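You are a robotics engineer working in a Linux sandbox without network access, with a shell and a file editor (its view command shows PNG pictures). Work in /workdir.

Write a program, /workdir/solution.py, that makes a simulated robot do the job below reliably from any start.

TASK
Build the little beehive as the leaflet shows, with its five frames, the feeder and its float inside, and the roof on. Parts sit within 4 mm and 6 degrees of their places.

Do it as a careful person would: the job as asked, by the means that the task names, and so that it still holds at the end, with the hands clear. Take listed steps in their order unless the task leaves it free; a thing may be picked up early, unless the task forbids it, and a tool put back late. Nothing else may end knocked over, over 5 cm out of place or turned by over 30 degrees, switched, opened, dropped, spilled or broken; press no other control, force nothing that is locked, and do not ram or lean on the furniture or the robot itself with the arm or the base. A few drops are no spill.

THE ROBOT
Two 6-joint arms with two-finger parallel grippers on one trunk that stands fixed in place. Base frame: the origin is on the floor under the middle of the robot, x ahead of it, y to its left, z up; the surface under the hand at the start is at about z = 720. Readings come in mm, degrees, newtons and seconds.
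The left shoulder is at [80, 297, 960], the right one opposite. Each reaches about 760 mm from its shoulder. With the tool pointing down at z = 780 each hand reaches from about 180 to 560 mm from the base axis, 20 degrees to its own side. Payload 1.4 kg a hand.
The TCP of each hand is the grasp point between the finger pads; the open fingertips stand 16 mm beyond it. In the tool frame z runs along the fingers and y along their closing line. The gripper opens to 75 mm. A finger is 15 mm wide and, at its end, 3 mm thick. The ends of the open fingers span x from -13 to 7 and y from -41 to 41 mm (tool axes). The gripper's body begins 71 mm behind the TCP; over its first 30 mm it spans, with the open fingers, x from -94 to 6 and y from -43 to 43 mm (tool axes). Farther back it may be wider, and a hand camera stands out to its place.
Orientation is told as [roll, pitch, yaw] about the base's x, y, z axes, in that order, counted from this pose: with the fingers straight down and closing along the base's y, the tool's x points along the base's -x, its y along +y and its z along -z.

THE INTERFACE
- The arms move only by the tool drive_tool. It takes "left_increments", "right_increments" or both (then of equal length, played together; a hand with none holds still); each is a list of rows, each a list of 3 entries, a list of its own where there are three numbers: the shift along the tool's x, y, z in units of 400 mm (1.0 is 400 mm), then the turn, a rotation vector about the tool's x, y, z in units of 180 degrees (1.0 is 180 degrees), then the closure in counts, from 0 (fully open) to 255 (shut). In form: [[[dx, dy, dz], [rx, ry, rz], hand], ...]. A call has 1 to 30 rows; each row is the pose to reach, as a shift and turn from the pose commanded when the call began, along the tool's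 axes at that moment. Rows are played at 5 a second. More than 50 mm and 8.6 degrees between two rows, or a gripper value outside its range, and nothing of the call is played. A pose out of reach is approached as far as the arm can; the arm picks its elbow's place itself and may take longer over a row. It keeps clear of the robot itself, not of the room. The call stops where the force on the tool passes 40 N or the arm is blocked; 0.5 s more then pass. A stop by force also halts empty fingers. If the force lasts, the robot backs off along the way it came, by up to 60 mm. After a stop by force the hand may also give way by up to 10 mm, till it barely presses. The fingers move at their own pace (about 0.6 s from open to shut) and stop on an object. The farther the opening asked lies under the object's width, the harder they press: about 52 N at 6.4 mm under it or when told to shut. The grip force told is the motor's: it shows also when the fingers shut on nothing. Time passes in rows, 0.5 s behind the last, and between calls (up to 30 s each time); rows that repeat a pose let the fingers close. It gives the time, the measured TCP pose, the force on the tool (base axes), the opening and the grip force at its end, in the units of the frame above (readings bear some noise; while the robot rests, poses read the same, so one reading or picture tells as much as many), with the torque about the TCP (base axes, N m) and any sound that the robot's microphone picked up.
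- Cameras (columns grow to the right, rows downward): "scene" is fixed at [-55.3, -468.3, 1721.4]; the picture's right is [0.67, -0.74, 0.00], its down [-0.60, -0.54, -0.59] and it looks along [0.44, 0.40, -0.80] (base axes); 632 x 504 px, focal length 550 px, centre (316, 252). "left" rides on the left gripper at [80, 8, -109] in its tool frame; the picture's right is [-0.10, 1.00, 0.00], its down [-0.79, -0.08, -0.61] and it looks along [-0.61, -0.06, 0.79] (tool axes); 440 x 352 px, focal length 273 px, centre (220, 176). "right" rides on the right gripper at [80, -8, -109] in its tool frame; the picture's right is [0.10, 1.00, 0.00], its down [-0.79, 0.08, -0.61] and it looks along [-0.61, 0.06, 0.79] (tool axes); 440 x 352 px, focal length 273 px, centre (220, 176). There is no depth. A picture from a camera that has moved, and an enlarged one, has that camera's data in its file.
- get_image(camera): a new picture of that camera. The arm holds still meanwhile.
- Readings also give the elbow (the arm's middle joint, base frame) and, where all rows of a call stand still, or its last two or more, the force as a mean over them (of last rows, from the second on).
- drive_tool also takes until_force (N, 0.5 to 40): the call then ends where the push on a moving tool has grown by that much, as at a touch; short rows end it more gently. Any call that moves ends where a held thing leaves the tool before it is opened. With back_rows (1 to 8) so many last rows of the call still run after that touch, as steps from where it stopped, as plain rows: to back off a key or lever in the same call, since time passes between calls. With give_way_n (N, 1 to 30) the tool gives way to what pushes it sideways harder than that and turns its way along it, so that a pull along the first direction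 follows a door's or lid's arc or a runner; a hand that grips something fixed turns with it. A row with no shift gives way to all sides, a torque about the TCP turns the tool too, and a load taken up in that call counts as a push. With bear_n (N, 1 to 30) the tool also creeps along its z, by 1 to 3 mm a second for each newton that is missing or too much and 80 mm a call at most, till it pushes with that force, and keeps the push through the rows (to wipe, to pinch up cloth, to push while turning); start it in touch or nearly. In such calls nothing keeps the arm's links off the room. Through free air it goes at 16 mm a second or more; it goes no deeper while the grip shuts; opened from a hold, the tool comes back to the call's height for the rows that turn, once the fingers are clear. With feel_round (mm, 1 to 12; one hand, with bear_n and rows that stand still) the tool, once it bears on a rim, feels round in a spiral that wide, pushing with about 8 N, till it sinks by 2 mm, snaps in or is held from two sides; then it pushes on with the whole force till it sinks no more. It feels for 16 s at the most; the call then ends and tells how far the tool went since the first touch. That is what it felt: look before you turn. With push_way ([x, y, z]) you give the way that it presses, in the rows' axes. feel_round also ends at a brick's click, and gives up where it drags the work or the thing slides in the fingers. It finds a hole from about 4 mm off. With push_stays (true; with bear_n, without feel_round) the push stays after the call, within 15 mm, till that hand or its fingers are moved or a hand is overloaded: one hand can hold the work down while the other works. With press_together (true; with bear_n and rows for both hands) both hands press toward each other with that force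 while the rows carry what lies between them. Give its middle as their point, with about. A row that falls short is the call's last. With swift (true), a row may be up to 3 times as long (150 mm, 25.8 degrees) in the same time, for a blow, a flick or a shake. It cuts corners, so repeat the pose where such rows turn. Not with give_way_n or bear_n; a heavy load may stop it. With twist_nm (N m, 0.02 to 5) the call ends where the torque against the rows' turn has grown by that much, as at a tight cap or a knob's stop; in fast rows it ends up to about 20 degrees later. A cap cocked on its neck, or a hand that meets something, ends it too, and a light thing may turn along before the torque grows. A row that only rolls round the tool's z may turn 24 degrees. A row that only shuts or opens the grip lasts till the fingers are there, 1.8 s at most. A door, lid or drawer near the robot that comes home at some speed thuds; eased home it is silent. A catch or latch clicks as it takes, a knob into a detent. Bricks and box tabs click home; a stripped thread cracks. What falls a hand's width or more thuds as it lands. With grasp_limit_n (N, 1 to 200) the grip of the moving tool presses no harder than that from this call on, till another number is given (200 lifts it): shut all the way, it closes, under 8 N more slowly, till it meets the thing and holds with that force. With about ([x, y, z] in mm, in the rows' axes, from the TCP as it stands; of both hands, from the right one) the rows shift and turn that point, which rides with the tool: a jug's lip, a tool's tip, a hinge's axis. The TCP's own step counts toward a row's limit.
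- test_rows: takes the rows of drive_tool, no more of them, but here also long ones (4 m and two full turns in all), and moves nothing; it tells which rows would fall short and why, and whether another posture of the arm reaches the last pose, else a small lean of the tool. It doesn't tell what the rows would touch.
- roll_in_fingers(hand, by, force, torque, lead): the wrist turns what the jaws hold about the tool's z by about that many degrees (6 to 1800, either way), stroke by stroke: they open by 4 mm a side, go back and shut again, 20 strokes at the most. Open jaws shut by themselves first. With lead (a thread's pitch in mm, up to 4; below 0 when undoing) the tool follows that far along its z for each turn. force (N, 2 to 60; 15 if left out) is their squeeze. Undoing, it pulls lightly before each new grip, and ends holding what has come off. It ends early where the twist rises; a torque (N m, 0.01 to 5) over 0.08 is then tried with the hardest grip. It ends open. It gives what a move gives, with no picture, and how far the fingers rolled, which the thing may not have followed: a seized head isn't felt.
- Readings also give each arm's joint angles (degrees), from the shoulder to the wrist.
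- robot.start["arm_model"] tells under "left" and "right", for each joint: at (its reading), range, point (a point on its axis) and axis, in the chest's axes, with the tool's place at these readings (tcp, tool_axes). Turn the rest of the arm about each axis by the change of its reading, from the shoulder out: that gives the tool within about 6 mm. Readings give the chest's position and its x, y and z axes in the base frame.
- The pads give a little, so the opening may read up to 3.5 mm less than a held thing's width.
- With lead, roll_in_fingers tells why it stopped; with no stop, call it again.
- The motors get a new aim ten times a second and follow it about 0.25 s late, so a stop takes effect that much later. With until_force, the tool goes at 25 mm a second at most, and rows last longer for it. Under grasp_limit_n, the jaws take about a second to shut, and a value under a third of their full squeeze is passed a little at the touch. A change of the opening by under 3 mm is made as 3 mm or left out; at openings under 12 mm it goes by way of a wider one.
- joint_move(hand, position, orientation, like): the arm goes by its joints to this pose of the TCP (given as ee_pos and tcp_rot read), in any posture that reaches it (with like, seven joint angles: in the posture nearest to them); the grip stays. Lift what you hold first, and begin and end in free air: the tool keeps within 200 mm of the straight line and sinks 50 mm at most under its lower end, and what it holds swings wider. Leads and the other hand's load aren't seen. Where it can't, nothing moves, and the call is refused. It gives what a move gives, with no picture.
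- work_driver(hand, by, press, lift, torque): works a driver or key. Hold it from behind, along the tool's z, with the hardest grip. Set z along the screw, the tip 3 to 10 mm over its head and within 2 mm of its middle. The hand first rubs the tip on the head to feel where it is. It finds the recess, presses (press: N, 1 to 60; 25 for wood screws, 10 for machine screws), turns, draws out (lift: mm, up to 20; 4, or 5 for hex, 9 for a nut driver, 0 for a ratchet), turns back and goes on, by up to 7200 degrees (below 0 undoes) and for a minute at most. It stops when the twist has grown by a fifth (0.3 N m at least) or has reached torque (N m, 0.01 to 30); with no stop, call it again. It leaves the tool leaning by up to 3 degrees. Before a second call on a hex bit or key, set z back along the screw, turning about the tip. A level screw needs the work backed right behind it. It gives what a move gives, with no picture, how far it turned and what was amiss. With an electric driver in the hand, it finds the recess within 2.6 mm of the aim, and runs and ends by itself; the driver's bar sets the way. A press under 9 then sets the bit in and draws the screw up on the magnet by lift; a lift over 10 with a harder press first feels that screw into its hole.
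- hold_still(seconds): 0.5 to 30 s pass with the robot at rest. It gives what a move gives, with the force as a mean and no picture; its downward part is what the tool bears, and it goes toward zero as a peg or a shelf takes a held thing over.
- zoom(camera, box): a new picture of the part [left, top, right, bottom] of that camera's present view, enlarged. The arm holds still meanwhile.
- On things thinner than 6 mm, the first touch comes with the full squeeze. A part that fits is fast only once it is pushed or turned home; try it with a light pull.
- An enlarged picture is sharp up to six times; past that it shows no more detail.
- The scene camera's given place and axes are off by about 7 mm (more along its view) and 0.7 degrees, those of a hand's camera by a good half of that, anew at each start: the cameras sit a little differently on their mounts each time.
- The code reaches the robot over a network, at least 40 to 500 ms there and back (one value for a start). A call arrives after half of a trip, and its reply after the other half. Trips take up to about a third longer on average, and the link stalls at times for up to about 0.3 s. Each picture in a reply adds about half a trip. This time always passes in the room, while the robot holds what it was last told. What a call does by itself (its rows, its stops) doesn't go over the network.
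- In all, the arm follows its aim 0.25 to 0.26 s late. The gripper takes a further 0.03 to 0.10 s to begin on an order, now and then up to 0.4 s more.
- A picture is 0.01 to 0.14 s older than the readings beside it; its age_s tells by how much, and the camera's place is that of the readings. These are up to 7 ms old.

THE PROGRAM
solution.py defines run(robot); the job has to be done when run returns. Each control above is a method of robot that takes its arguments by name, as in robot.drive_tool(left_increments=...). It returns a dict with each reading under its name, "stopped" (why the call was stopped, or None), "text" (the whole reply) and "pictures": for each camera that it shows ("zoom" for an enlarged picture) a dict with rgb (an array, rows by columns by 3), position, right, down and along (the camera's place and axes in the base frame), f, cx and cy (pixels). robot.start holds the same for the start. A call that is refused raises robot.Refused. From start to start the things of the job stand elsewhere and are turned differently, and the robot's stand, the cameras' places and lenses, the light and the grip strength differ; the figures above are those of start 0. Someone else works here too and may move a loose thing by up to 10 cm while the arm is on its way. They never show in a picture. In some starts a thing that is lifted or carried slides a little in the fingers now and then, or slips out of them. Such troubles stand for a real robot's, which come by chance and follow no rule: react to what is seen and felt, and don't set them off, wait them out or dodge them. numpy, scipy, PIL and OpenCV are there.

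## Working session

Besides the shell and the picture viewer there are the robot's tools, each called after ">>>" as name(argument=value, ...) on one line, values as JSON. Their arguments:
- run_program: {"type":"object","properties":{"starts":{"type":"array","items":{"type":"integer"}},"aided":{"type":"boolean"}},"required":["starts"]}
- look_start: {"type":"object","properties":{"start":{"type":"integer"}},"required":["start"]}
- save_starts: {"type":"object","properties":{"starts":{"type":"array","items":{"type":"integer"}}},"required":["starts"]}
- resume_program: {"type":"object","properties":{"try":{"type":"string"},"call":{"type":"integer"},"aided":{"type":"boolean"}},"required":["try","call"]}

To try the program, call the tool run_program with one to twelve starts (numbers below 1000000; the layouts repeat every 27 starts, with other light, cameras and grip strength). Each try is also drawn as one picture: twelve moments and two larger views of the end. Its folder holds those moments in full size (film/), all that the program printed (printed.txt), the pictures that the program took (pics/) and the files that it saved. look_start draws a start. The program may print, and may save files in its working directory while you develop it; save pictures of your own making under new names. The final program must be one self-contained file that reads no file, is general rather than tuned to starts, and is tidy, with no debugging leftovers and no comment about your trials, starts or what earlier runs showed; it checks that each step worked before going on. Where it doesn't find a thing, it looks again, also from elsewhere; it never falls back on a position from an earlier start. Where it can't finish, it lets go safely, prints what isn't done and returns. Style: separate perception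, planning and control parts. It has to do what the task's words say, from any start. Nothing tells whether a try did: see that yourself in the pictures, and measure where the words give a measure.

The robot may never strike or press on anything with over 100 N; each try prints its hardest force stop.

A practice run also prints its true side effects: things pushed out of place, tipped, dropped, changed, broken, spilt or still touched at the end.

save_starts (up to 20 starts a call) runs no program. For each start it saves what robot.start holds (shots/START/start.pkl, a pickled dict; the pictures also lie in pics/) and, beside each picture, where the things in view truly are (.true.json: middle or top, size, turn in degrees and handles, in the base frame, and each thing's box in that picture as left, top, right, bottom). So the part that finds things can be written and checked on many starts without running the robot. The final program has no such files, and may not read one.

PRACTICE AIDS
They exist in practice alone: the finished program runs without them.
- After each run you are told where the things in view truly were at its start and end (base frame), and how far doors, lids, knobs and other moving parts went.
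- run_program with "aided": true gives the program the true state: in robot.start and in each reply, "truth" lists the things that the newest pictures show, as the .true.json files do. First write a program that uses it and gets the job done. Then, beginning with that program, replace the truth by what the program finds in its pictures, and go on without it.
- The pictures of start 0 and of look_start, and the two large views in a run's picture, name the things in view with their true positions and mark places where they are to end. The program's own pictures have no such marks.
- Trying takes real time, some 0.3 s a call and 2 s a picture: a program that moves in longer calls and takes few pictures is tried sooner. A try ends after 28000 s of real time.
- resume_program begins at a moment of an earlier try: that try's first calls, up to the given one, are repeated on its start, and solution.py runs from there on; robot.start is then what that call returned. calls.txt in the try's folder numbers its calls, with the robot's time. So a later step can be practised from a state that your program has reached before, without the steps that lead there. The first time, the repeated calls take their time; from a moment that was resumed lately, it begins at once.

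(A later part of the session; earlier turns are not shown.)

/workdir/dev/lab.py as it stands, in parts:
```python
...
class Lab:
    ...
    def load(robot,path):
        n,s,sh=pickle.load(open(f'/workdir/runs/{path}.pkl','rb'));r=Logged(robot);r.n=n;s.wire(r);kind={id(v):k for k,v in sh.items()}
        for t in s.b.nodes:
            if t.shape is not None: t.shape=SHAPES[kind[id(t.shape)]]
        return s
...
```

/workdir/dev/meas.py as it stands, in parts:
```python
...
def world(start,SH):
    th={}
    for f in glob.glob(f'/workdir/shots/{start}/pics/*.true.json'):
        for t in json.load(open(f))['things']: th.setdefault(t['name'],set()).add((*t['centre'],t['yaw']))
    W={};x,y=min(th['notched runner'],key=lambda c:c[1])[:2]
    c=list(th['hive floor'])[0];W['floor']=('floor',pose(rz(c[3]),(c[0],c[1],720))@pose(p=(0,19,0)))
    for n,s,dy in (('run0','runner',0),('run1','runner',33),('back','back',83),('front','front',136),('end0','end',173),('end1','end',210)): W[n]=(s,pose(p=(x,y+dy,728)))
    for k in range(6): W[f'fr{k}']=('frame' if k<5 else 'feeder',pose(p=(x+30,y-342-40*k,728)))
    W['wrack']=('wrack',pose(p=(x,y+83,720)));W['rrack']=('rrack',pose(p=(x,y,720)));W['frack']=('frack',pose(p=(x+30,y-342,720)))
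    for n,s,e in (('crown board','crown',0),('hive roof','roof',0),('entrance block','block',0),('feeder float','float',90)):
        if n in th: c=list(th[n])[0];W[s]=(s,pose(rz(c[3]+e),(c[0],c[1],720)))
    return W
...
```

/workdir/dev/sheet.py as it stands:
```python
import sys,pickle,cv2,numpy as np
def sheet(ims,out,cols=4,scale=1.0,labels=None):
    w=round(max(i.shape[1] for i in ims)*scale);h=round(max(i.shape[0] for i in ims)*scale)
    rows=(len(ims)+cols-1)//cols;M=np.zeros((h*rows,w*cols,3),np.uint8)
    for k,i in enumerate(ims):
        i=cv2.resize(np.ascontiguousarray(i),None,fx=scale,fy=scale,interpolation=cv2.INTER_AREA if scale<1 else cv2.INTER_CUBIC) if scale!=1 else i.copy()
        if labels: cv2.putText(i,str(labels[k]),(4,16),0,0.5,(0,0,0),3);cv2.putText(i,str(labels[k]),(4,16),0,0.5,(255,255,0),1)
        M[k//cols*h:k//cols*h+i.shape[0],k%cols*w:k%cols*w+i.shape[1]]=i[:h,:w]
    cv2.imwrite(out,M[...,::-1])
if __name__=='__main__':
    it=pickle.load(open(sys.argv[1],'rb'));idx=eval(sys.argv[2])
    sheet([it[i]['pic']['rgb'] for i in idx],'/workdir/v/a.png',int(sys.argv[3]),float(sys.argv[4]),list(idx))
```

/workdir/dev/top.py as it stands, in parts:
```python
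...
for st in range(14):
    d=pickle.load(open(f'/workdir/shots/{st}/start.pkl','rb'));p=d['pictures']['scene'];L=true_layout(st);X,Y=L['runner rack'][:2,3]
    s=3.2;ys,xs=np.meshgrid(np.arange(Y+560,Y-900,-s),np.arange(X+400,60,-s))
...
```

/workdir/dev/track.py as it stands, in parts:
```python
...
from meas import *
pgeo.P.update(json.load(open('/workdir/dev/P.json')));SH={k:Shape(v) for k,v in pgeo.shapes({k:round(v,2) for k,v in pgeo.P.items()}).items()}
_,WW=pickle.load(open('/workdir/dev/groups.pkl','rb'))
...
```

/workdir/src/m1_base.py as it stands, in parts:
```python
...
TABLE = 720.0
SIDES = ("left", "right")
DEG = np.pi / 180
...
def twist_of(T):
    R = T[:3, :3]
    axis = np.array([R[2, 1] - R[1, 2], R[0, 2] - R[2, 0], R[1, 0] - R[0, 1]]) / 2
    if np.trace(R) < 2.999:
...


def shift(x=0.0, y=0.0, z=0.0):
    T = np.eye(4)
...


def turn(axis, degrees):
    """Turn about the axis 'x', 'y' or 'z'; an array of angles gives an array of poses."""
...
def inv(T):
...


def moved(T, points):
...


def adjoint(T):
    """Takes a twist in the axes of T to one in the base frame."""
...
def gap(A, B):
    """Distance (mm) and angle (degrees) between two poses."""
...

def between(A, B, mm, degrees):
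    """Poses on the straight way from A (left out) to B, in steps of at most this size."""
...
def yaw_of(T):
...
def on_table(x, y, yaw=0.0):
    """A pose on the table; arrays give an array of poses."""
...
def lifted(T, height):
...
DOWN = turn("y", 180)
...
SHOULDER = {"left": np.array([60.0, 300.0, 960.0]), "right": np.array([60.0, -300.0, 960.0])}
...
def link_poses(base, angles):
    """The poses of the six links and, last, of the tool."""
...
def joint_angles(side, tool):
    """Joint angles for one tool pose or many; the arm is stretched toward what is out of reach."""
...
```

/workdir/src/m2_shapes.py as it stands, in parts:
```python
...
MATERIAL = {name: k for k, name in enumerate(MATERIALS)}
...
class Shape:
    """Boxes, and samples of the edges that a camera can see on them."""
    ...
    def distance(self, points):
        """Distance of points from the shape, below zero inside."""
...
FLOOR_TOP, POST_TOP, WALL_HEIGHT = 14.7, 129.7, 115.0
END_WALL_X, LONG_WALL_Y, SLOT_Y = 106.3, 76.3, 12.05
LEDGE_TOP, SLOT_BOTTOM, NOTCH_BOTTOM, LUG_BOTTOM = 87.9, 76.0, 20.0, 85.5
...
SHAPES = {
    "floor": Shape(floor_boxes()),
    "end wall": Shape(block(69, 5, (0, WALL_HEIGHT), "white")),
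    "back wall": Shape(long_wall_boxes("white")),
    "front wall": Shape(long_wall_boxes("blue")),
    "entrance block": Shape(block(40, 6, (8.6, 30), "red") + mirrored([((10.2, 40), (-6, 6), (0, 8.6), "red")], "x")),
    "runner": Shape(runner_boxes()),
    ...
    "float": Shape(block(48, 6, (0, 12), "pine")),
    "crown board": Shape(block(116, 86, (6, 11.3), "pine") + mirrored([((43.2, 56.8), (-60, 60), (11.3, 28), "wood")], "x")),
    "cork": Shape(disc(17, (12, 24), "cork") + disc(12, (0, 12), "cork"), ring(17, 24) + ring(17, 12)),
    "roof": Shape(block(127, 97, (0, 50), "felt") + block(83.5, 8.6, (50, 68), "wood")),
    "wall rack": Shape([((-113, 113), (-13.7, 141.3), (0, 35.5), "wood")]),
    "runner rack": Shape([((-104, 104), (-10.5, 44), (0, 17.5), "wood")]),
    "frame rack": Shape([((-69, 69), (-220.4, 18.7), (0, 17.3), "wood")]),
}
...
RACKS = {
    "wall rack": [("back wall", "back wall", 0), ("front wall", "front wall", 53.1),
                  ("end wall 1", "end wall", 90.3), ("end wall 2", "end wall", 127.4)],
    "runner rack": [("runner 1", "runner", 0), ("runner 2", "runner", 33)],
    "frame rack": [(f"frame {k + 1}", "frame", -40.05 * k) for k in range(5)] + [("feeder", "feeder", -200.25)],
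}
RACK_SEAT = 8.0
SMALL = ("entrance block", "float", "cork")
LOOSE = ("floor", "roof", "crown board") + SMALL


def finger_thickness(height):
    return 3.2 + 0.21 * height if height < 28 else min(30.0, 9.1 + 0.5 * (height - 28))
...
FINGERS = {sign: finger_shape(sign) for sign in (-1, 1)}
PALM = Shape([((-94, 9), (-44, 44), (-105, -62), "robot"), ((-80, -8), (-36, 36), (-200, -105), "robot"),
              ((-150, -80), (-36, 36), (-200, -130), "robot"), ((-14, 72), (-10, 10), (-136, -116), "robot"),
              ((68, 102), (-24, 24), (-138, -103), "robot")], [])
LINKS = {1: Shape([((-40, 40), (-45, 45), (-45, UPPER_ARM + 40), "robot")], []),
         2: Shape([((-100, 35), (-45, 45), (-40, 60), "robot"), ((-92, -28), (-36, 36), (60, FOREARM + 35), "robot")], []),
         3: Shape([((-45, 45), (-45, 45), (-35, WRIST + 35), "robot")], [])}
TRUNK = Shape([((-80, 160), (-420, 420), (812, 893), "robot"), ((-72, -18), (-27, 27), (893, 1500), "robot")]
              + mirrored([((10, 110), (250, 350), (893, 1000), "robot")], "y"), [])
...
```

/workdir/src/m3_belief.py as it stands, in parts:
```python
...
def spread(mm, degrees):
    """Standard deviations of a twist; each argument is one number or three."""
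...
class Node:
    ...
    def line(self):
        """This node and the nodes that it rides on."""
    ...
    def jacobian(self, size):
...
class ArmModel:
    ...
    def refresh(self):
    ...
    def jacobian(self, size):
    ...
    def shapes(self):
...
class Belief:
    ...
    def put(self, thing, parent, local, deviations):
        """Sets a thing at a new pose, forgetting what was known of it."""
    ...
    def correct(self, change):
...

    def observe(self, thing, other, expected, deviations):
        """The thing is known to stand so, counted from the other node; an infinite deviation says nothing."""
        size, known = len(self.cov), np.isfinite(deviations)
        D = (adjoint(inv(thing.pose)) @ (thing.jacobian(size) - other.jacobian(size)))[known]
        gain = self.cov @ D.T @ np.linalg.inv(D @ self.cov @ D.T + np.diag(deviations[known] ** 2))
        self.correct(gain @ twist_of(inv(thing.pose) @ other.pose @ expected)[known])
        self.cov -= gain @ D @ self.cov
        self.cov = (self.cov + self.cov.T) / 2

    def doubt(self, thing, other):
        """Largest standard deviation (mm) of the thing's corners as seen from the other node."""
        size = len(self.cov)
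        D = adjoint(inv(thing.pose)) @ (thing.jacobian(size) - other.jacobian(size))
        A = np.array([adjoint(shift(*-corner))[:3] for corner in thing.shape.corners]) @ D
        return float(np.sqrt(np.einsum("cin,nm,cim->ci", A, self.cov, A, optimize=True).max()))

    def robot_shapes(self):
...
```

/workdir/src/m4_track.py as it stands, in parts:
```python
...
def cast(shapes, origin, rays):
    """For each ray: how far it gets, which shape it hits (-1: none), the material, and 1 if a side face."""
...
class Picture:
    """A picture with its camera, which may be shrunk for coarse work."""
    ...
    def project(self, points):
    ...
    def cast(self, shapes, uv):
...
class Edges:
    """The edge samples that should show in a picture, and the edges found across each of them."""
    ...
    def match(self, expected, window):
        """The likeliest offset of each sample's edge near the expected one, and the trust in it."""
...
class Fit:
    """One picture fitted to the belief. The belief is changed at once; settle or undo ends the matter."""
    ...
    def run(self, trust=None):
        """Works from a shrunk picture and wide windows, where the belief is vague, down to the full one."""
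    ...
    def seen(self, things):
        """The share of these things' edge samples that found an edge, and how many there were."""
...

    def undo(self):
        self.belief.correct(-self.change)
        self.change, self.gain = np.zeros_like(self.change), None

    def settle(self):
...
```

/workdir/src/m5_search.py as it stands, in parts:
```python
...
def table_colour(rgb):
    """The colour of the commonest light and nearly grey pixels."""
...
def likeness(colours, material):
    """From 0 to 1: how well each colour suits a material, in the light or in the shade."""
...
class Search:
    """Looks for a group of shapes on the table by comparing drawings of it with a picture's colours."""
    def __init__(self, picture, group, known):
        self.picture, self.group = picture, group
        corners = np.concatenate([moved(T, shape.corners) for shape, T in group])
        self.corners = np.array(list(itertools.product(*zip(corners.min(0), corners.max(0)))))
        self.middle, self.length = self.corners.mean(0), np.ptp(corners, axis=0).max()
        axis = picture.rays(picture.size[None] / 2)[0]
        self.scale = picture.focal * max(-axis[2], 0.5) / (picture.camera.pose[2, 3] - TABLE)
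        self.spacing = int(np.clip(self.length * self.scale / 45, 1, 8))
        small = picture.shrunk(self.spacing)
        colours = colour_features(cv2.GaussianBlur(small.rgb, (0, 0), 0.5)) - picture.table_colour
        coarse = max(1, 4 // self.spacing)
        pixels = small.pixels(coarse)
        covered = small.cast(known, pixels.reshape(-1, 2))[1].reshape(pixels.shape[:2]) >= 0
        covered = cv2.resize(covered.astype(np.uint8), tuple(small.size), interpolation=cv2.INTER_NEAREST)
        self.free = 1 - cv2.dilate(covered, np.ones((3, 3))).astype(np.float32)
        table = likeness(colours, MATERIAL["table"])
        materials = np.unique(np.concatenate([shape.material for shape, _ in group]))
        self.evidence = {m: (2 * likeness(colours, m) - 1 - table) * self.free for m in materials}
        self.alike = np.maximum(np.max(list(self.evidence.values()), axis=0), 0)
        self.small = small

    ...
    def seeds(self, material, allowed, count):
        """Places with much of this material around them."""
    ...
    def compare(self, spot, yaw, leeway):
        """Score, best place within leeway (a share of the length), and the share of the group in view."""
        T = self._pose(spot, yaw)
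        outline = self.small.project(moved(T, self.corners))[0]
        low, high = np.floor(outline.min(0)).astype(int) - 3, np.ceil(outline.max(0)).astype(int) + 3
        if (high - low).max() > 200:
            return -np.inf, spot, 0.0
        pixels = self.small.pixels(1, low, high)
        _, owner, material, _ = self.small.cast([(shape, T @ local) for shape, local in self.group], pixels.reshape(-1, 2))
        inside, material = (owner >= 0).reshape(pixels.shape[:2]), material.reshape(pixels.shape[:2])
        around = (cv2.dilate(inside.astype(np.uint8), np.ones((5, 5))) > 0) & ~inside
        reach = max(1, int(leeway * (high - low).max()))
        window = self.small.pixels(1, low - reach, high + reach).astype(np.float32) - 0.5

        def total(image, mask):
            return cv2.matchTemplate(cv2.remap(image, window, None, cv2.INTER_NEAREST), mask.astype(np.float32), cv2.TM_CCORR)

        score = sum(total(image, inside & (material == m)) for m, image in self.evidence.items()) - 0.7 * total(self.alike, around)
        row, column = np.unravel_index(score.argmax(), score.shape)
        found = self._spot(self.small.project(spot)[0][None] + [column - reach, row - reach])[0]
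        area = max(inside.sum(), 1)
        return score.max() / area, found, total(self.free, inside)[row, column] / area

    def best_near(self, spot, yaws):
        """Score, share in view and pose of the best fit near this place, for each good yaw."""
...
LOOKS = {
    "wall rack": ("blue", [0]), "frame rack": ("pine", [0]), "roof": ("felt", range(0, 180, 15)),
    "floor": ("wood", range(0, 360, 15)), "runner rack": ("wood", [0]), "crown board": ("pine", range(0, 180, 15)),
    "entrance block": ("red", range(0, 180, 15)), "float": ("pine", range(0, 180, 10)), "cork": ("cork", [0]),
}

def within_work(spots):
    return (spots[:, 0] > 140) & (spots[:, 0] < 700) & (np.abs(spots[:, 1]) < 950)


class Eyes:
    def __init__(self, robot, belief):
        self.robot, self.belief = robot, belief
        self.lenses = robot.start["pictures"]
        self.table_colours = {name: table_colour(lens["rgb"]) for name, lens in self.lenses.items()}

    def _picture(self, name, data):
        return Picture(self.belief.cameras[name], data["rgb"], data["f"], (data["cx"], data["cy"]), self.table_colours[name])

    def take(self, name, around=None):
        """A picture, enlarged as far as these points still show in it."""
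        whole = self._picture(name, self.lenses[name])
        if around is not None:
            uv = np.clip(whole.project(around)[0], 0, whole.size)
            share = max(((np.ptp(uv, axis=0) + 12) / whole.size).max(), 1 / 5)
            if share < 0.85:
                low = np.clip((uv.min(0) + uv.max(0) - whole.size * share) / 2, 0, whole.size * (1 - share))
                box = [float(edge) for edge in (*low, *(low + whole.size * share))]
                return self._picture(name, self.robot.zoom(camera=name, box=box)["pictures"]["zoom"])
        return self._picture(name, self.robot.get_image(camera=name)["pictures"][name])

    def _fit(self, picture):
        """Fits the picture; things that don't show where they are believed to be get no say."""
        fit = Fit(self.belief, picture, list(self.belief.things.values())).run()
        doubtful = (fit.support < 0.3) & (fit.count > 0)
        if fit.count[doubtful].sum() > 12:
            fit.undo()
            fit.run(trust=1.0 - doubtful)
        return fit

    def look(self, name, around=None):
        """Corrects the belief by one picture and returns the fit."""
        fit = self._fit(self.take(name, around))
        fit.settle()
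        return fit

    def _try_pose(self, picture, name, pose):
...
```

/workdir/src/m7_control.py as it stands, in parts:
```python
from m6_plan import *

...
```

```bash
cd /workdir; python3 - <<'E'
p='src/m3_belief.py';s=open(p).read()
old=s[s.index('    def observe('):s.index('    def doubt(')]
new='''    def observe(self, thing, other, expected, deviations, frame=np.eye(4)):
        """The thing is known to stand so, counted from the other node; an infinite deviation says nothing."""
        size, known = len(self.cov), np.isfinite(deviations)
        A = adjoint(inv(frame))[known]
        D = A @ adjoint(inv(thing.pose)) @ (thing.jacobian(size) - other.jacobian(size))
        gain = self.cov @ D.T @ np.linalg.inv(D @ self.cov @ D.T + np.diag(deviations[known] ** 2))
        self.correct(gain @ A @ twist_of(inv(thing.pose) @ other.pose @ expected))
        self.cov -= gain @ D @ self.cov
        self.cov = (self.cov + self.cov.T) / 2

'''
s=s.replace(old,new);open(p,'w').write(s)

p='src/m5_search.py';s=open(p).read()
s=s.replace("        table = likeness(colours, MATERIAL[\"table\"])\n","        table = likeness(colours, MATERIAL[\"table\"])\n        self.foreign = (1 - table) * self.free\n")
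s=s.replace('''        score = sum(total(image, inside & (material == m)) for m, image in self.evidence.items()) - 0.7 * total(self.alike, around)
''','''        score = sum(total(image, inside & (material == m)) for m, image in self.evidence.items()) - 0.7 * total(self.alike, around)
        if self.length < 100:
            farther = cv2.dilate(inside.astype(np.uint8), np.ones((11, 11))) > (inside | around)
            score -= total(self.foreign, farther) * inside.sum() / max(farther.sum(), 1)
''')
s=s.replace("np.floor(outline.min(0)).astype(int) - 3, np.ceil(outline.max(0)).astype(int) + 3","np.floor(outline.min(0)).astype(int) - 6, np.ceil(outline.max(0)).astype(int) + 6")
old=s[s.index('def within_work('):]
new='''def within_work(spots):
    return (spots[:, 0] > 140) & (spots[:, 0] < 750) & (np.abs(spots[:, 1]) < 950)


class Eyes:
    # How far a thing may have gone unnoticed and still be followed: on the table, and in the fingers.
    NUDGE, SLIP = spread((7, 7, 0), (0, 0, 4)), spread((6, 0.2, 6), (0.3, 7, 0.3))

    def __init__(self, robot, belief):
        self.robot, self.belief = robot, belief
        self.lenses = robot.start["pictures"]
        self.table_colours = {name: table_colour(lens["rgb"]) for name, lens in self.lenses.items()}

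    def picture_from(self, name, data):
        return Picture(self.belief.cameras[name], data["rgb"], data["f"], (data["cx"], data["cy"]), self.table_colours[name])

    def take(self, name, around=None):
        """A picture, enlarged as far as these points still show in it."""
        whole = self.picture_from(name, self.lenses[name])
        if around is not None:
            uv = np.clip(whole.project(around)[0], 0, whole.size)
            share = max(((np.ptp(uv, axis=0) + 12) / whole.size).max(), 1 / 5)
            if share < 0.85:
                low = np.clip((uv.min(0) + uv.max(0) - whole.size * share) / 2, 0, whole.size * (1 - share))
                box = [float(edge) for edge in (*low, *(low + whole.size * share))]
                return self.picture_from(name, self.robot.zoom(camera=name, box=box)["pictures"]["zoom"])
        return self.picture_from(name, self.robot.get_image(camera=name)["pictures"][name])

    def fit(self, picture):
        """Fits the picture; things that don't show where they are believed to be get no say."""
        fit = Fit(self.belief, picture).run()
        doubtful = (fit.support < 0.3) & (fit.count > 0)
        if fit.count[doubtful].sum() > 12:
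            fit.undo()
            fit.run(trust=1.0 - doubtful)
        return fit

    def loosen(self, thing, share):
        """Allows for a share of a nudge or, if the thing is held, of a slip."""
        if isinstance(thing.parent, ArmModel):
            self.belief.loosen(thing, share * self.SLIP, inv(thing.local) @ shift(0, 0, 8))
        elif thing.parent is None:
            self.belief.loosen(thing, share * self.NUDGE)

    def look(self, name, around=None, shaky=()):
        """Corrects the belief by one picture; shaky things that don't show in their place are sought near it."""
        picture = self.take(name, around)
        fit = self.fit(picture)
        amiss = [thing for thing in shaky if fit.denies(self.belief.family(thing))]
        if amiss:
            fit.undo()
            for thing in amiss:
                self.loosen(thing, 1.0)
            fit = self.fit(picture)
        fit.settle()
        return fit

    def _try_pose(self, picture, thing, pose):
        """Sets a thing on the table, on the line of sight to this pose, and fits the picture."""
        self.belief.put(thing, None, pose, spread((40, 40, 0.1), (0.03, 0.03, 1.5 if thing.name in RACKS else 4)))
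        frame = shift(*thing.shape.middle)
        frame[:3, :3] = pose[:3, :3].T @ picture.camera.pose[:3, :3]
        self.belief.observe(thing, picture.camera, inv(picture.camera.pose) @ pose, spread((4, 4, np.inf), np.inf), frame)
        return Fit(self.belief, picture).run()

    def find(self, picture, thing, allowed=within_work):
        """Searches a picture for a lost thing; puts it where it shows, if its edges bear that out."""
        material, yaws = LOOKS[thing.name]
        family, before = self.belief.family(thing), thing.local
        group = [(member.shape, inv(thing.pose) @ member.pose) for member in family]
        search = Search(picture, group, [(other.shape, other.pose) for other in self.belief.known()] + self.belief.robot_shapes())
        guesses = [guess for spot in search.seeds(MATERIAL[material], allowed, 4) for guess in search.best_near(spot, yaws)]
        best, best_rating = None, 0
        for score, share, pose in sorted(guesses, key=lambda guess: -guess[0])[:4]:
            if share > 0.6 and score > 0.25 * share:
                cov = self.belief.cov.copy()
                fit = self._try_pose(picture, thing, pose)
                support, count = fit.seen(family)
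                if support > 0.55 and count >= 8 and support + score > best_rating:
                    best, best_rating = pose, support + score
                fit.undo()
                self.belief.cov, thing.local, thing.lost = cov, before, True
        if best is not None:
            self._try_pose(picture, thing, best).settle()
        return best is not None
'''
s=s.replace(old,new);open(p,'w').write(s)

p='src/m4_track.py';s=open(p).read()
s=s.replace('''    def undo(self):''','''    def shows(self, things):
        share, count = self.seen(things)
        return count >= 10 and share >= 0.5

    def denies(self, things):
        share, count = self.seen(things)
        return count >= 10 and share < 0.5

    def undo(self):''')
open(p,'w').write(s)
E
cat > src/m6_plan.py <<'E'
from m5_search import *

# ======================================================================================
# Planning 1: ways and viewpoints that are within reach and clear of everything
# ======================================================================================


def surface_points(shape, spacing):
    points = []
    for low, high in zip(shape.low, shape.high):
        grid = np.array(list(itertools.product(*(np.linspace(a, b, int(np.ceil((b - a) / spacing)) + 1) for a, b in zip(low, high)))))
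        points.append(grid[((grid == low) | (grid == high)).any(1)])
    return np.concatenate(points)


FINGER_POINTS = {sign: surface_points(shape, 12) for sign, shape in FINGERS.items()}
PALM_POINTS = surface_points(PALM, 18)
LINK_POINTS = {k: surface_points(LINKS[k], 30) for k in (2, 3)}
SKIN = {shape: surface_points(shape, 9) for shape in SHAPES.values()}


def clearance(points, shapes, most=40.0):
    """Least distance of the points from the shapes, up to most."""
    low, high = points.min(0), points.max(0)
    for shape, T in shapes:
        corners = moved(T, shape.corners)
        reach = max(most, 0)
        if (corners.min(0) < high + reach).all() and (corners.max(0) > low - reach).all():
            local = (points - T[:3, 3]) @ T[:3, :3]
            near = local[((local > shape.bounds[0] - reach) & (local < shape.bounds[1] + reach)).all(1)]
            if len(near):
                most = min(most, shape.distance(near).min())
    return most


def joint_way(side, start, goal):
    """Tool poses on the straight way in joint space, without the start."""
    a, b = joint_angles(side, start), joint_angles(side, goal)
    count = int(np.ceil(max(np.abs(b - a).max() / 4, gap(start, goal)[0] / 25, 1)))
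    return [tool_at(side, a + (b - a) * k / count) for k in range(1, count)] + [goal]


def tool_at(side, angles):
    return link_poses(shift(*SHOULDER[side]), angles)[-1]


def tucked(side, pan, roll=0.0):
    """The hand high and near the shoulder."""
    return tool_at(side, [pan, -5, 80, 75, 0, roll])


PARKED = {"left": tucked("left", 70), "right": tucked("right", -70)}
TABLE_TOP = (Shape([((-500, 1500), (-1500, 1500), (0, TABLE), "table")], []), np.eye(4))


def surroundings(belief):
    """The fixed things that the belief doesn't hold."""
    rack = belief.things["runner rack"]
    return [(TRUNK, np.eye(4))] + ([] if rack.lost else [(BACKDROP, rack.pose)])


class Space:
    """What one arm, with its opening and a load in a grasp, has to keep clear of."""

    def __init__(self, belief, side, opening, load=None, grasp=None, ignore=()):
        self.side, self.arm = side, belief.arms[side]
        carried = [] if load is None else belief.family(load)
        self.fixed = [TABLE_TOP] + surroundings(belief)
        self.fixed += [(thing.shape, thing.pose) for thing in belief.known() if thing not in carried and thing not in ignore]
        self.other_arm = [part for arm in belief.arms.values() if arm is not self.arm for part in arm.shapes()]
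        self.hand = np.concatenate([PALM_POINTS] + [FINGER_POINTS[sign] + [0, sign * opening / 2, 0] for sign in (-1, 1)]
                                   + [moved(inv(load.pose @ grasp) @ thing.pose, SKIN[thing.shape]) for thing in carried])

    def points(self, tool):
        links = link_poses(shift(*SHOULDER[self.side]), joint_angles(self.side, tool))
        return np.concatenate([moved(tool, self.hand)] + [moved(links[k], local) for k, local in LINK_POINTS.items()])

    def room(self, tool, most=40.0):
        points = self.points(tool)
        return min(clearance(points, self.fixed, most), clearance(points, self.other_arm, most + 20) - 20)

    def alone(self):
        """The same space, once the other arm has made way."""
        self.other_arm = []
        return self

    def _is_clear(self, way):
        """Whether the way keeps a margin that grows from what its two ends have."""
        along = np.r_[0, np.cumsum([gap(a, b)[0] for a, b in zip(way, way[1:])])]
        needed = np.minimum(self.room(way[0]) + 0.1 * along, self.room(way[-1]) + 0.1 * (along[-1] - along))
        order = np.argsort(np.abs(along - along[-1] / 2))
        return all(self.room(way[k], 20) > min(needed[k] - 1.5, 15) for k in order)

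    def _raised(self, tool, height):
        """Straight up to this height, as far as the arm reaches."""
        rises = np.arange(10, height - tool[2, 3] + 10, 10)
        return lifted(tool, max(itertools.takewhile(lambda rise: self.arm.slack(lifted(tool, rise)) > 2, rises), default=0))

    def route(self, start, goal):
        """Tool poses from the start to the goal, or None."""
        for height, tucks in ((0, 0), (900, 0), (940, 0), (990, 0), (990, 1), (990, 2), (990, 3), (0, 1), (0, 3)):
            up, down = self._raised(start, height), self._raised(goal, height)
            stops = [up] + [tucked(self.side, *joint_angles(self.side, T)[[0, 5]]) for bit, T in ((1, up), (2, down)) if tucks & bit] + [down]
            way = [start] + between(start, up, 20, 5)
            way += [T for a, b in zip(stops, stops[1:]) for T in joint_way(self.side, a, b)] + between(down, goal, 20, 5)
            if self._is_clear(way):
                return way[1:]
        return None


def viewpoints(belief, side, target, distance, elevation, bearing=None):
    """Tool poses from which the hand camera sees the target past the fingers, the best suited first."""
    arm = belief.arms[side]
    toward = target - SHOULDER[side]
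    yaw, lean, tilt, far = (g.ravel() for g in np.meshgrid(np.arctan2(toward[1], toward[0]) / DEG + np.arange(-105, 106, 15),
                                                           np.arange(-40, 61, 10), np.arange(-45, 46, 15), distance * np.array([0.85, 1, 1.2])))
    tools = turn("z", yaw) @ turn("x", tilt) @ turn("y", -lean) @ DOWN
    rays = (tools @ arm.mount)[:, :3, :3] @ (np.array([0, -0.3, 1]) / np.hypot(0.3, 1))
    cameras = target - rays * far[:, None]
    tools[:, :3, 3] = cameras - (tools @ arm.mount)[:, :3, 3]
    room = arm.slack(tools)
    cost = np.abs(np.arcsin(-rays[:, 2]) / DEG - elevation) + 40 * np.abs(np.log(far / distance)) + 0.05 * np.abs(tilt) - 0.3 * np.minimum(room, 20)
    if bearing is not None:
        cost += 0.5 * np.abs((np.arctan2(rays[:, 1], rays[:, 0]) / DEG - bearing + 180) % 360 - 180)
    in_sight = cast([(TRUNK, np.eye(4))], target, -rays)[1] < 0
    return [tools[k] for k in np.argsort(cost) if room[k] > 6 and in_sight[k] and tools[k, 2, 3] > TABLE + 190]
E
cat >> src/m2_shapes.py <<'E'
E
python3 - <<'E'
p='/workdir/src/m2_shapes.py';s=open(p).read()
s=s.replace('''RACK_SEAT = 8.0
''','''RACK_SEAT = 8.0
# Counted from the runner rack: the bench's front edge, and the space that is left to the leaflet and the props.
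BENCH_FRONT = -250.0
BACKDROP = Shape([((122, 600), (-480, 120), (0, 110), "table"), ((150, 600), (-480, 120), (110, 220), "table"),
                  ((180, 600), (-480, 120), (220, 400), "table"), ((190, 600), (-900, -480), (0, 400), "table")], [])
''')
open(p,'w').write(s)
E
cat > src/m7_steps.py <<'E'
from m6_plan import *

# ======================================================================================
# Planning 2: the leaflet's steps, and which hand takes a part how
# ======================================================================================


class Grips:
    """Ways to hold a thing: tool poses in its axes, each with a cost in degrees of slack."""

    def __init__(self, width, opening, spots, offsets=(0,), yaws=(0, 180), leans=(-20, -10, 0, 8, 16, 24, 32, 40)):
        self.width, self.opening = width, opening
        ways = list(itertools.product(spots, offsets, yaws, leans))
        self.tools = np.array([spot @ shift(offset) @ turn("z", yaw) @ turn("y", -lean) @ DOWN @ shift(0, 0, -16)
                               for spot, offset, yaw, lean in ways])
        self.costs = np.array([0.06 * abs(offset) + 0.05 * abs(lean) for _, offset, _, lean in ways])


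class Step:
    """A part, its place in the hive's axes, and its way in.

    The part comes straight down from stroke above its entry, where it is let go. Rims are the heights
    above the entry at which it meets a narrow opening; guides are the parts that make up that opening.
    """

    def __init__(self, name, grips, place, stroke, rims, guides=(), entry=None, turns=(0, 180)):
        self.name, self.grips, self.place, self.stroke, self.rims, self.guides = name, grips, place, stroke, rims, guides
        self.entry, self.turns = place if entry is None else entry, turn("z", turns)


def leaflet():
    across, back = turn("z", 90), turn("z", 180)
    end_wall = Grips(10, 28, [shift(0, 0, 95)], (0, -20, 20))
    long_wall = Grips(10, 28, [shift(0, 0, 96)], (0, -25, 25, -50, 50))
    steps = [Step(f"end wall {k + 1}", end_wall, shift(x, 0, FLOOR_TOP) @ across, 125, [WALL_HEIGHT])
             for k, x in enumerate((END_WALL_X, -END_WALL_X))]
    steps += [Step("back wall", long_wall, shift(0, LONG_WALL_Y, FLOOR_TOP), 125, [WALL_HEIGHT], turns=[0]),
              Step("front wall", long_wall, shift(0, -LONG_WALL_Y, FLOOR_TOP) @ back, 125, [WALL_HEIGHT], turns=[0])]
    # There is no room for a finger between block and wall, so the block goes in leaning and rights itself.
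    steps += [Step("entrance block", Grips(12, 32, [shift(0, 0, 21)], leans=range(-40, 41, 8)), shift(0, -89.4, FLOOR_TOP),
                   40, [6], entry=shift(0, -87.3, 26.5) @ turn("x", 24))]
    # A runner is let go as soon as it stands in its slot, where the finger still clears the wall.
    runner = Grips(3.8, 20, [shift(0, 0, 23.5)], (0, -30, 30), leans=(-16, -8, 0, 8, 16, 24, 32))
    for k, (wall, y) in enumerate((("back wall", LONG_WALL_Y - SLOT_Y), ("front wall", SLOT_Y - LONG_WALL_Y))):
        steps += [Step(f"runner {k + 1}", runner, shift(0, y, FLOOR_TOP + SLOT_BOTTOM), 42, [4], [wall],
                       entry=shift(0, y, FLOOR_TOP + LEDGE_TOP - 4))]
    runners, hung = ("runner 1", "runner 2"), FLOOR_TOP + SLOT_BOTTOM + NOTCH_BOTTOM - LUG_BOTTOM
    frame = Grips(14, 26, [shift(0, 0, 83)], (0, -15, 15))
    steps += [Step(f"frame {k + 1}", frame, shift(30 * k - 75, 0, hung) @ across, 114, [10], runners) for k in range(5)]
    steps += [Step("feeder", Grips(22, 34, [shift(0, 0, 80)], (0, -15, 15)), shift(75, 0, hung) @ across, 114, [10], runners),
              Step("float", Grips(12, 32, [shift(0, 0, 6.5)], (0, -20, 20), leans=range(-32, 33, 8)), shift(75, 0, hung + 3) @ across,
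                   28, [], ["feeder"], entry=shift(75, 0, hung + 90) @ across)]
    battens = [shift(x, 0, 16) @ across for x in (-50, 50)]
    steps += [Step("crown board", Grips(13.6, 34, battens, (0, -20, 20, -40, 40)), shift(0, 0, POST_TOP - 6), 20, [6]),
              Step("cork", Grips(34, 52, [shift(0, 0, 15.5)], yaws=[0], leans=range(-32, 33, 8)), shift(0, 0, POST_TOP - 6.7),
                   42, [12], ["crown board"], turns=range(0, 360, 30)),
              Step("roof", Grips(17.2, 38, [shift(0, 0, 55)]), shift(0, 0, 106.7), 58, [28], ["crown board"])]
    return steps


STEPS = leaflet()
HOVER, LEAST_SLACK = 40.0, 2.0


def slack_over(arm, tools, rise):
    """The slack that an arm has both at these tool poses and so far above them."""
    return np.minimum(arm.slack(tools), arm.slack(lifted(tools, rise)))


def grasps_at_hand(belief, step):
    """For each hand that reaches the part as it lies: the grasps, their slack and their cost."""
    thing, grips = belief.things[step.name], step.grips
    spins = turn("z", np.arange(0, 360, 30) if step.name == "cork" else [0])
    tools, costs = (spins[:, None] @ grips.tools).reshape(-1, 4, 4), np.tile(grips.costs, len(spins))
    for side, arm in belief.arms.items():
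        slack = slack_over(arm, thing.pose @ tools, HOVER)
        cramped = thing.parent is not None and arm.slack(lifted(thing.pose @ tools, thing.shape.bounds[1, 2] + 15)) < LEAST_SLACK
        space = Space(belief, side, grips.opening).alone()
        free = [k for k in np.nonzero(slack > LEAST_SLACK)[0] if space.room(thing.pose @ tools[k], 3) > 1.5]
        if free:
            yield side, tools[free], slack[free], (costs + 2.0 * cramped)[free]


def ease(slack):
    """How easy a move is; slack beyond a dozen degrees adds little."""
    return np.minimum(slack, 12 + 0.2 * (slack - 12))


class Transfer:
    """A hand, its grasp of a part, the turn with which the part goes to its target, and the tool's way there."""

    def __init__(self, side, grasp, spin, way):
        self.side, self.grasp, self.spin, self.way = side, grasp, spin, way


def plan_transfer(belief, step, entry, spins, stroke):
    """The easiest way to bring a part to an entry pose (base frame), turned by one of the spins; or None."""
    thing, options = belief.things[step.name], []
    for side, tools, slack, costs in grasps_at_hand(belief, step):
        for spin in spins:
            both = np.minimum(slack, slack_over(belief.arms[side], entry @ spin @ tools, stroke))
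            options += [(ease(s) - cost, side, tool, spin) for s, cost, tool in zip(both, costs, tools) if s > LEAST_SLACK]
    for _, side, grasp, spin in sorted(options, key=lambda option: -option[0])[:60]:
        goal = entry @ spin @ grasp
        if Space(belief, side, step.grips.width + 2, ignore=[thing]).alone().room(goal, 3) > -0.8:
            start = lifted(thing.pose @ grasp, HOVER)
            way = Space(belief, side, step.grips.width, thing, grasp).alone().route(start, lifted(goal, stroke))
            if way is not None:
                return Transfer(side, grasp, spin, [thing.pose @ grasp, start] + way + [goal])
    return None
E
cat > src/m8_site.py <<'E'
from m7_steps import *
from scipy import sparse
from scipy.sparse import csgraph

# ======================================================================================
# Planning 3: where the hive should stand. No one site suits both arms for every step,
# so the hive is slid on the bench when the steps to come are easier elsewhere.
# ======================================================================================

OUTLINE = np.array([T[:2, 3] for a, b in itertools.pairwise(
    [(-117, 87), (117, 87), (117, -87), (70, -87), (70, -125), (-70, -125), (-70, -87), (-117, -87), (-117, 87)])
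    for T in between(shift(*a), shift(*b), 10, 1)])
HAND_CORNERS = np.array([(x, y, z) for x, half, z in ((-94, 44, -62), (9, 44, -62), (-150, 36, -130), (-150, 36, -200), (102, 24, -103))
                         for y in (-half, half)], float)


def ground_distance(points, thing):
    """Distance on the table from points to a thing's outline, below zero inside."""
    T, (low, high) = thing.pose, thing.shape.bounds[:, :2]
    local = (points - T[:2, 3]) @ T[:2, :2]
    x, y = np.moveaxis(np.maximum(low - local, local - high), -1, 0)
    return np.hypot(np.maximum(x, 0), np.maximum(y, 0)) + np.minimum(np.maximum(x, y), 0)


def bench_limits(belief):
    """Least and greatest x at which something may stand."""
    x = belief.things["runner rack"].pose[0, 3]
    return max(TRUNK.high[0, 0] + 10, x + BENCH_FRONT), x + BACKDROP.low[0, 0]


def bystanders(belief, but):
    return [thing for thing in belief.known() if thing.parent is None and thing is not but]


class Sites:
    """A grid of poses to which the hive could be slid; the first is where it stands."""

    MARGIN, MOVE_COST, ASIDE_COST = 6.0, 1.0, 1.2

    def __init__(self, belief):
        self.belief = belief
        floor = belief.things["floor"]
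        near, far = bench_limits(belief)
        x, y = floor.pose[:2, 3]
        xs = np.arange(min(np.ceil((near + 60 - x) / 15), 0), max((far - 80 - x) / 15, 0) + 0.1)
        cells = np.array(sorted(itertools.product(xs, range(-32, 33), range(36)), key=any), int)
        poses = on_table(x + 15 * cells[:, 0], y + 10 * cells[:, 1], yaw_of(floor.pose) + 10 * cells[:, 2])
        large = [thing for thing in bystanders(belief, floor) if thing.name not in SMALL]
        roomy = np.min([ground_distance(poses[:, :2, 3], thing) for thing in large], axis=0) > 80
        cells, poses = cells[roomy], poses[roomy]
        outlines = OUTLINE @ poses[:, :2, :2].transpose(0, 2, 1) + poses[:, None, :2, 3]
        rooms = [ground_distance(outlines, thing).min(1) for thing in large]
        rooms += [outlines[..., 0].min(1) - max(TRUNK.high[0, 0] + 10, near - 30), far - outlines[..., 0].max(1)]
        free = np.all([room >= min(self.MARGIN, room[0]) for room in rooms], axis=0)
        self.cells, self.poses, self.room = cells[free], poses[free], np.min(rooms, axis=0)[free]
        self.small = {thing: ground_distance(outlines[free], thing).min(1) for thing in bystanders(belief, floor) if thing.name in SMALL}

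    def _ways(self, staying):
        """Cost of the way to each site past these small things, and each site's forerunner on it."""
        index = {cell: k for k, cell in enumerate(map(tuple, self.cells))
                 if all(self.small[thing][k] >= min(10, self.small[thing][0]) for thing in staying)}
        moves = [move for move in itertools.product((-1, 0, 1), repeat=3) if move > (0, 0, 0)]
        links = [(k, index[cell], np.linalg.norm([15 * dx, 10 * dy, 20 * da])) for (x, y, a), k in index.items()
                 for dx, dy, da in moves for cell in [(x + dx, y + dy, (a + da) % 36)] if cell in index]
        a, b, length = np.array(links + [(0, 0, 0)]).T
        a, b = a.astype(int), b.astype(int)
        tightness = 1 + (np.maximum(22 - np.min([self.room] + [self.small[thing] for thing in staying], axis=0), 0) / 10) ** 2
        graph = sparse.coo_matrix((length * (tightness[a] + tightness[b]) / 2000, (a, b)), (len(self.cells),) * 2)
        return csgraph.dijkstra(graph, directed=False, indices=0, return_predecessors=True)

    def _strain(self, step):
        """How awkward a step is at each site: 0 if easy, 1 if just possible, and large if not."""
        best = np.full(len(self.poses), -np.inf)
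        obstacles = surroundings(self.belief)
        if step.name == "entrance block":
            obstacles += [(thing.shape, thing.pose) for thing in self.belief.known() if thing.line[-1].name == "frame rack"]
        for side, tools, slack, costs in grasps_at_hand(self.belief, step):
            kept = np.argsort(costs - ease(slack))[:40]
            for spin in step.turns[::3 if len(step.turns) > 2 else 1]:
                goals = (self.poses @ step.entry @ spin)[:, None] @ tools[kept]
                eases = ease(np.minimum(slack[kept], slack_over(self.belief.arms[side], goals, step.stroke))) - 0.5 * costs[kept]
                worth = np.nonzero(eases > np.maximum(best, 0)[:, None])
                corners = (HAND_CORNERS @ goals[worth][:, :3, :3].transpose(0, 2, 1) + goals[worth][:, None, :3, 3]).reshape(-1, 3)
                for shape, T in obstacles:
                    local = moved(inv(T), corners)[:, None]
                    inside = ((local > shape.low - 12) & (local < shape.high + 12)).all(2).any(1)
                    eases[worth] -= 100 * inside.reshape(-1, len(HAND_CORNERS)).any(1)
                best = np.maximum(best, eases.max(1))
        wanted = min(10.0, best.max())
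        return np.where(best > min(3.0, wanted - 1), (np.maximum(wanted - best, 0) / 7) ** 2, 50.0)

    def choose(self, steps):
        """The poses along which to slide the hive before these steps, and the small things that are in the way."""
        total = np.zeros(len(self.poses))
        for step in reversed(steps):
            here = self._strain(step) + total
            total = np.minimum(here, here.min() + self.MOVE_COST * (6 if step.name in ("cork", "roof") else 1.5))
        plans = []
        for count in range(len(self.small) + 1):
            for aside in itertools.combinations(self.small, count):
                cost, forerunner = self._ways([thing for thing in self.small if thing not in aside])
                cost = cost + here + self.MOVE_COST * (cost > 0) + self.ASIDE_COST * count
                plans.append((cost.min(), cost.argmin(), forerunner, aside))
        _, site, forerunner, aside = min(plans, key=lambda plan: plan[0])
        path = [site]
        while path[0]:
            path.insert(0, forerunner[path[0]])
        return self.poses[path], aside


def plan_slide(belief, path):
    """The hand, the part that it grips, its grips and the grasp (hive axes) that go farthest along the path, and how far."""
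    floor = belief.things["floor"]
    family = belief.family(floor)
    posts = [shift(x * END_WALL_X, y * LONG_WALL_Y, POST_TOP - 26) for x in (-1, 1) for y in (-1, 1)]
    handles = [(floor, Grips(21.6, 44, posts, yaws=range(0, 360, 90), leans=(-10, 0, 10, 20, 30)))]
    handles += [(thing, Grips(10, 22, [shift(0, 0, 99)], (0, -30, 30))) for thing in family if "wall" in thing.name]
    handles += [(thing, STEPS[-3].grips) for thing in family if thing.name == "crown board"]
    options = []
    for (thing, grips), (side, arm) in itertools.product(handles, belief.arms.items()):
        grasps = inv(floor.pose) @ thing.pose @ grips.tools
        slack = np.minimum.accumulate(slack_over(arm, path[:, None] @ grasps, HOVER))
        for grasp, cost, left in zip(grasps, grips.costs, slack.T):
            reach = int((left > 4).sum())
            if reach > 1:
                options.append((3 * reach + ease(left[reach - 1]) - cost, side, thing, grips, grasp, reach))
    for _, side, thing, grips, grasp, reach in sorted(options, key=lambda option: -option[0]):
        if Space(belief, side, grips.opening).alone().room(floor.pose @ grasp, 3) > 1.5:
            space = Space(belief, side, grips.opening, ignore=family).alone()
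            if all(space.room(T @ grasp, 12) > 10 for T in path[1:reach]):
                return side, thing, grips, grasp, reach
    return None


def spots_aside(belief, step, path):
    """Free poses on the bench for a small thing, clear of the hive's path, those with the most grasps first."""
    thing = belief.things[step.name]
    near, far = bench_limits(belief)
    x, y, yaw = (g.ravel() for g in np.meshgrid(np.arange(near + 50, far - 50, 20), np.arange(-560, 561, 20), np.arange(0, 180, 45)))
    poses = on_table(x, y, yaw)
    ends = (thing.shape.corners[:, :2] @ poses[:, :2, :2].transpose(0, 2, 1)) + poses[:, None, :2, 3]
    room = np.min([ground_distance(ends, other).min(1) for other in bystanders(belief, thing)], axis=0)
    off_path = np.linalg.norm(ends[:, :, None] - path[:, :2, 3], axis=3).min((1, 2)) - np.linalg.norm(OUTLINE, axis=1).max()
    free = (room > 25) & (off_path > 15) & (ends[..., 0].min(1) > near + 25)
    poses, room = poses[free], room[free]
    grasps = np.max([(slack_over(arm, poses[:, None] @ step.grips.tools, HOVER) > 8).mean(1) for arm in belief.arms.values()], axis=0)
    far_off = np.linalg.norm(poses[:, :2, 3] - thing.pose[:2, 3], axis=1)
    return poses[np.argsort(far_off / 1500 - grasps - np.minimum(room, 70) / 150 - np.minimum(poses[:, 0, 3], 280) / 200)]
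E
git init -q 2>/dev/null; mv src/m7_control.py src/m9_hand.py; sed -i 's/from m6_plan import/from m8_site import/' src/m9_hand.py
cat > dev/dbg.py <<'E'
"development helpers: overlays, truth"
import sys,pickle,glob,json
sys.path.insert(0,'/workdir/src');sys.path.insert(0,'/workdir/dev')
from m4_track import *
from sheet import sheet
np.set_printoptions(precision=2,suppress=True,linewidth=170)
def tw(T): t=twist_of(T);return np.r_[t[:3],t[3:]/DEG]
def overlay(fit,sc=2):
    P=fit.picture;im=cv2.resize(np.ascontiguousarray(P.rgb),None,fx=sc,fy=sc,interpolation=cv2.INTER_CUBIC)
    if not fit.things: return im
    e=Edges(P,fit.things,[(t.shape,t.pose) for t in fit.things]+fit.others)
    if len(e.uv):
        _,m=e.match(np.zeros(len(e.uv)),np.full(len(e.uv),.9))
        for (u,v),g in zip(e.uv*sc-.5,m): cv2.circle(im,(int(u*16),int(v*16)),14,(0,255,255) if g>.5 else (255,0,255),-1,cv2.LINE_AA,4)
    return im
def truth_of(start,extra=()):
    th={}
    for t in [t for f in glob.glob(f'/workdir/shots/*/pics/*.true.json') if int(f.split('/')[3])%27==start%27 for t in json.load(open(f))['things']]+list(extra): th.setdefault(t['name'],set()).add((*t['centre'],t['yaw']))
    return th
def true_layout(start,extra=()):
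    th=truth_of(start,extra);x,y=min(th['notched runner'],key=lambda c:c[1])[:2];c=list(th['hive floor'])[0]
    L={'floor':on_table(c[0],c[1],c[3])@shift(0,19,0),'wall rack':on_table(x,y+83.1),'runner rack':on_table(x,y),'frame rack':on_table(x+30,y-342.3)}
    for n,s,e in (('crown board','crown board',0),('hive roof','roof',0),('entrance block','entrance block',0),('feeder float','float',90),('feed hole cork','cork',0)):
        if n in th: c=list(th[n])[0];L[s]=on_table(c[0],c[1],c[3]+e)
    return L
def init_truth(b,start,extra=(),mm=1.,deg=1.):
    for n,T in true_layout(start,extra).items(): b.put(b.things[n],None,T,spread((mm,mm,.1),(.03,.03,deg)))
E
cat > dev/t6.py <<'E'
"offline planning of the whole job"
from dbg import *
from m8_site import *
import time
for st in eval(sys.argv[1]):
    d=pickle.load(open(f'/workdir/shots/{st}/start.pkl','rb'));b=Belief(d);init_truth(b,st);fl=b.things['floor'];out=[];t0=time.time()
    for s in SIDES: b.arms[s].reading=PARKED[s];b.arms[s].refresh()
    steps=[s for s in STEPS if not b.things[s.name].lost]
    for k,step in enumerate(steps):
        th=b.things[step.name]
        if not list(grasps_at_hand(b,step)): out.append('UNREACHABLE '+step.name);continue
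        rest=[s for s in steps[k:] if list(grasps_at_hand(b,s))]
        t=time.time();path,aside=Sites(b).choose(rest) if step.name in('end wall 1','back wall','entrance block','runner 1','frame 1','feeder','float','crown board','cork') else ([0],0)
        if len(path)>1:
            out.append('\n   SLIDE %s -> %s n%d %.1fs'%(np.r_[path[0][:2,3],yaw_of(path[0])].round(),np.r_[path[-1][:2,3],yaw_of(path[-1])].round(),len(path),time.time()-t))
            for a in aside:
                sa=[s for s in STEPS if s.name==a.name][0]
                for T in spots_aside(b,sa,path)[:30]:
                    if plan_transfer(b,sa,T,sa.turns,HOVER): a.local=T;out.append('aside %s %s'%(a.name,T[:2,3].round()));break
                else: out.append('NOASIDE '+a.name)
            while len(path)>1:
                r=plan_slide(b,path)
                if r is None: out.append('NOSLIDE');fl.local=path[-1];break
                out.append('by %s %s %d'%(r[0],r[1].name,r[4]));path=path[r[4]-1:];fl.local=path[0]
        p=plan_transfer(b,step,fl.pose@step.entry,step.turns,step.stroke)
        if p is None: out.append('NOPLAN '+step.name);spin=np.eye(4)
        else: out.append('%s:%s%.0f'%(step.name[:3]+step.name[-1],p.side[0],b.arms[p.side].slack(np.array([p.way[i] for i in (0,1,-2,-1)])).min()));spin=p.spin
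        b.put(th,fl,step.place@spin,spread(.1,.1))
    print(st,'%.0fs'%(time.time()-t0),*out,flush=True)
E
cd dev; timeout 500 python3 t6.py "[0,6]"
```

```text
0 22s end1:l17 NOPLAN end wall 2 
   SLIDE [484. 187. 179.] -> [ 349.  167. -141.] n10 2.5s aside cork [ 295. -140.] by left floor 10 bacl:l10 frol:l27 entk:l23 run1:l25 run2:l27 fra1:l31 fra2:l26 fra3:l20 fra4:l14 fra5:r7 feer:r17 flot:l19 UNREACHABLE crown board cork:l36
6 11s 
   SLIDE [392. 181. -91.] -> [ 362.  191. -101.] n3 1.1s by left floor 3 end1:l42 end2:l35 bacl:l9 frol:l14 UNREACHABLE entrance block run1:l25 run2:l31 fra1:l34 fra2:l33 fra3:l28 fra4:l26 fra5:l17 feer:r10 flot:r12 crod:l21
```

```bash
cd /workdir/dev; cat > t7.py <<'E'
from dbg import *
from m8_site import *
def setup(st):
    d=pickle.load(open(f'/workdir/shots/{st}/start.pkl','rb'));b=Belief(d);init_truth(b,st)
    for s in SIDES: b.arms[s].reading=PARKED[s];b.arms[s].refresh()
    return b
S={s.name:s for s in STEPS}
if __name__=='__main__':
  for st in range(14):
    b=setup(st);out=[]
    for s in STEPS:
        t=b.things[s.name]
        if t.lost: continue
        g=list(grasps_at_hand(b,s));m=max([x[2].max() for x in g],default=-99)
        if m<10:
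            raw=max(slack_over(a,t.pose@s.grips.tools,HOVER).max() for a in b.arms.values())
            out.append(f'{s.name} {t.pose[:2,3].round()} {yaw_of(t.pose):.0f} best {m:.0f} raw {raw:.0f};')
    print(st,*out)
  print(PARKED['left'])
E
python3 t7.py
```

```text
0 runner 2 [475. 403.] 0 best -99 raw 48; crown board [557. 755.] 158 best -99 raw 16;
1 runner 2 [525. 253.] 0 best -99 raw 44;
2 runner 2 [475. 403.] 0 best -99 raw 48; crown board [513. 765.] 152 best -99 raw 23;
3 runner 2 [425. 353.] 0 best -99 raw 49; crown board [573. 744.] -155 best -99 raw -6;
4 entrance block [241. 377.] -153 best -99 raw 42; runner 2 [425. 353.] 0 best -99 raw 49;
5 entrance block [193. 360.] -31 best -99 raw 41; runner 1 [375. 170.] 0 best -99 raw 48; runner 2 [375. 203.] 0 best -99 raw 49; cork [489. -77.] -171 best -99 raw -4;
6 entrance block [187. 105.] 57 best -99 raw 39; runner 2 [375. 403.] 0 best -99 raw 49;
7 runner 2 [475. 203.] 0 best -99 raw 48;
8 runner 2 [375. 253.] 0 best -99 raw 47; float [ 215. -296.] -29 best -99 raw 44;
9 runner 2 [475. 353.] 0 best -99 raw 47;
10 runner 2 [525. 253.] 0 best -99 raw 44;
11 runner 2 [475. 303.] 0 best -99 raw 48;
12 runner 2 [425. 353.] 0 best -99 raw 49;
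13 runner 2 [375. 353.] 0 best -99 raw 48;
[[  -0.3    -0.94    0.17  162.68]
 [  -0.81    0.34    0.47  582.1 ]
 [  -0.5     0.     -0.87 1114.17]
 [   0.      0.      0.      1.  ]]
```

```bash
cd /workdir/dev; cat > t8.py <<'E'
from t7 import *
ims=[]
def box(im,P,lo,hi,sc,T=np.eye(4),col=(255,255,0)):
    c=moved(T,np.array(list(itertools.product(*zip(lo,hi))),float))
    for i in range(8):
        for k in (1,2,4):
            if i&k==0:
                pts=c[i]+np.linspace(0,1,60)[:,None]*(c[i|k]-c[i]);uv,d=P.project(pts)
                for u in uv[d>50]*sc: cv2.circle(im,(int(u[0]),int(u[1])),1,col,-1)
for st in (5,8,13,1):
    d=pickle.load(open(f'/workdir/shots/{st}/start.pkl','rb'));b=Belief(d);init_truth(b,st);e=Eyes(type('R',(),dict(start=d)),b)
    P=e.picture_from('scene',d['pictures']['scene']);f=e.fit(P);f.settle();im=np.clip(P.rgb.astype(float)**.7*5.3,0,255).astype(np.uint8)
    box(im,P,TRUNK.low[0],TRUNK.high[0],1);ims.append(im);print(st,P.camera.pose[:3,3])
sheet(ims,'/workdir/v/a.png',2,1)
E
python3 t8.py
```

```text
5 [ -93.19 1116.99 1100.3 ]
8 [-200.59 -918.34 1328.45]
13 [-217.8  1218.77 1810.11]
1 [  71.52 -541.29 1814.8 ]
```

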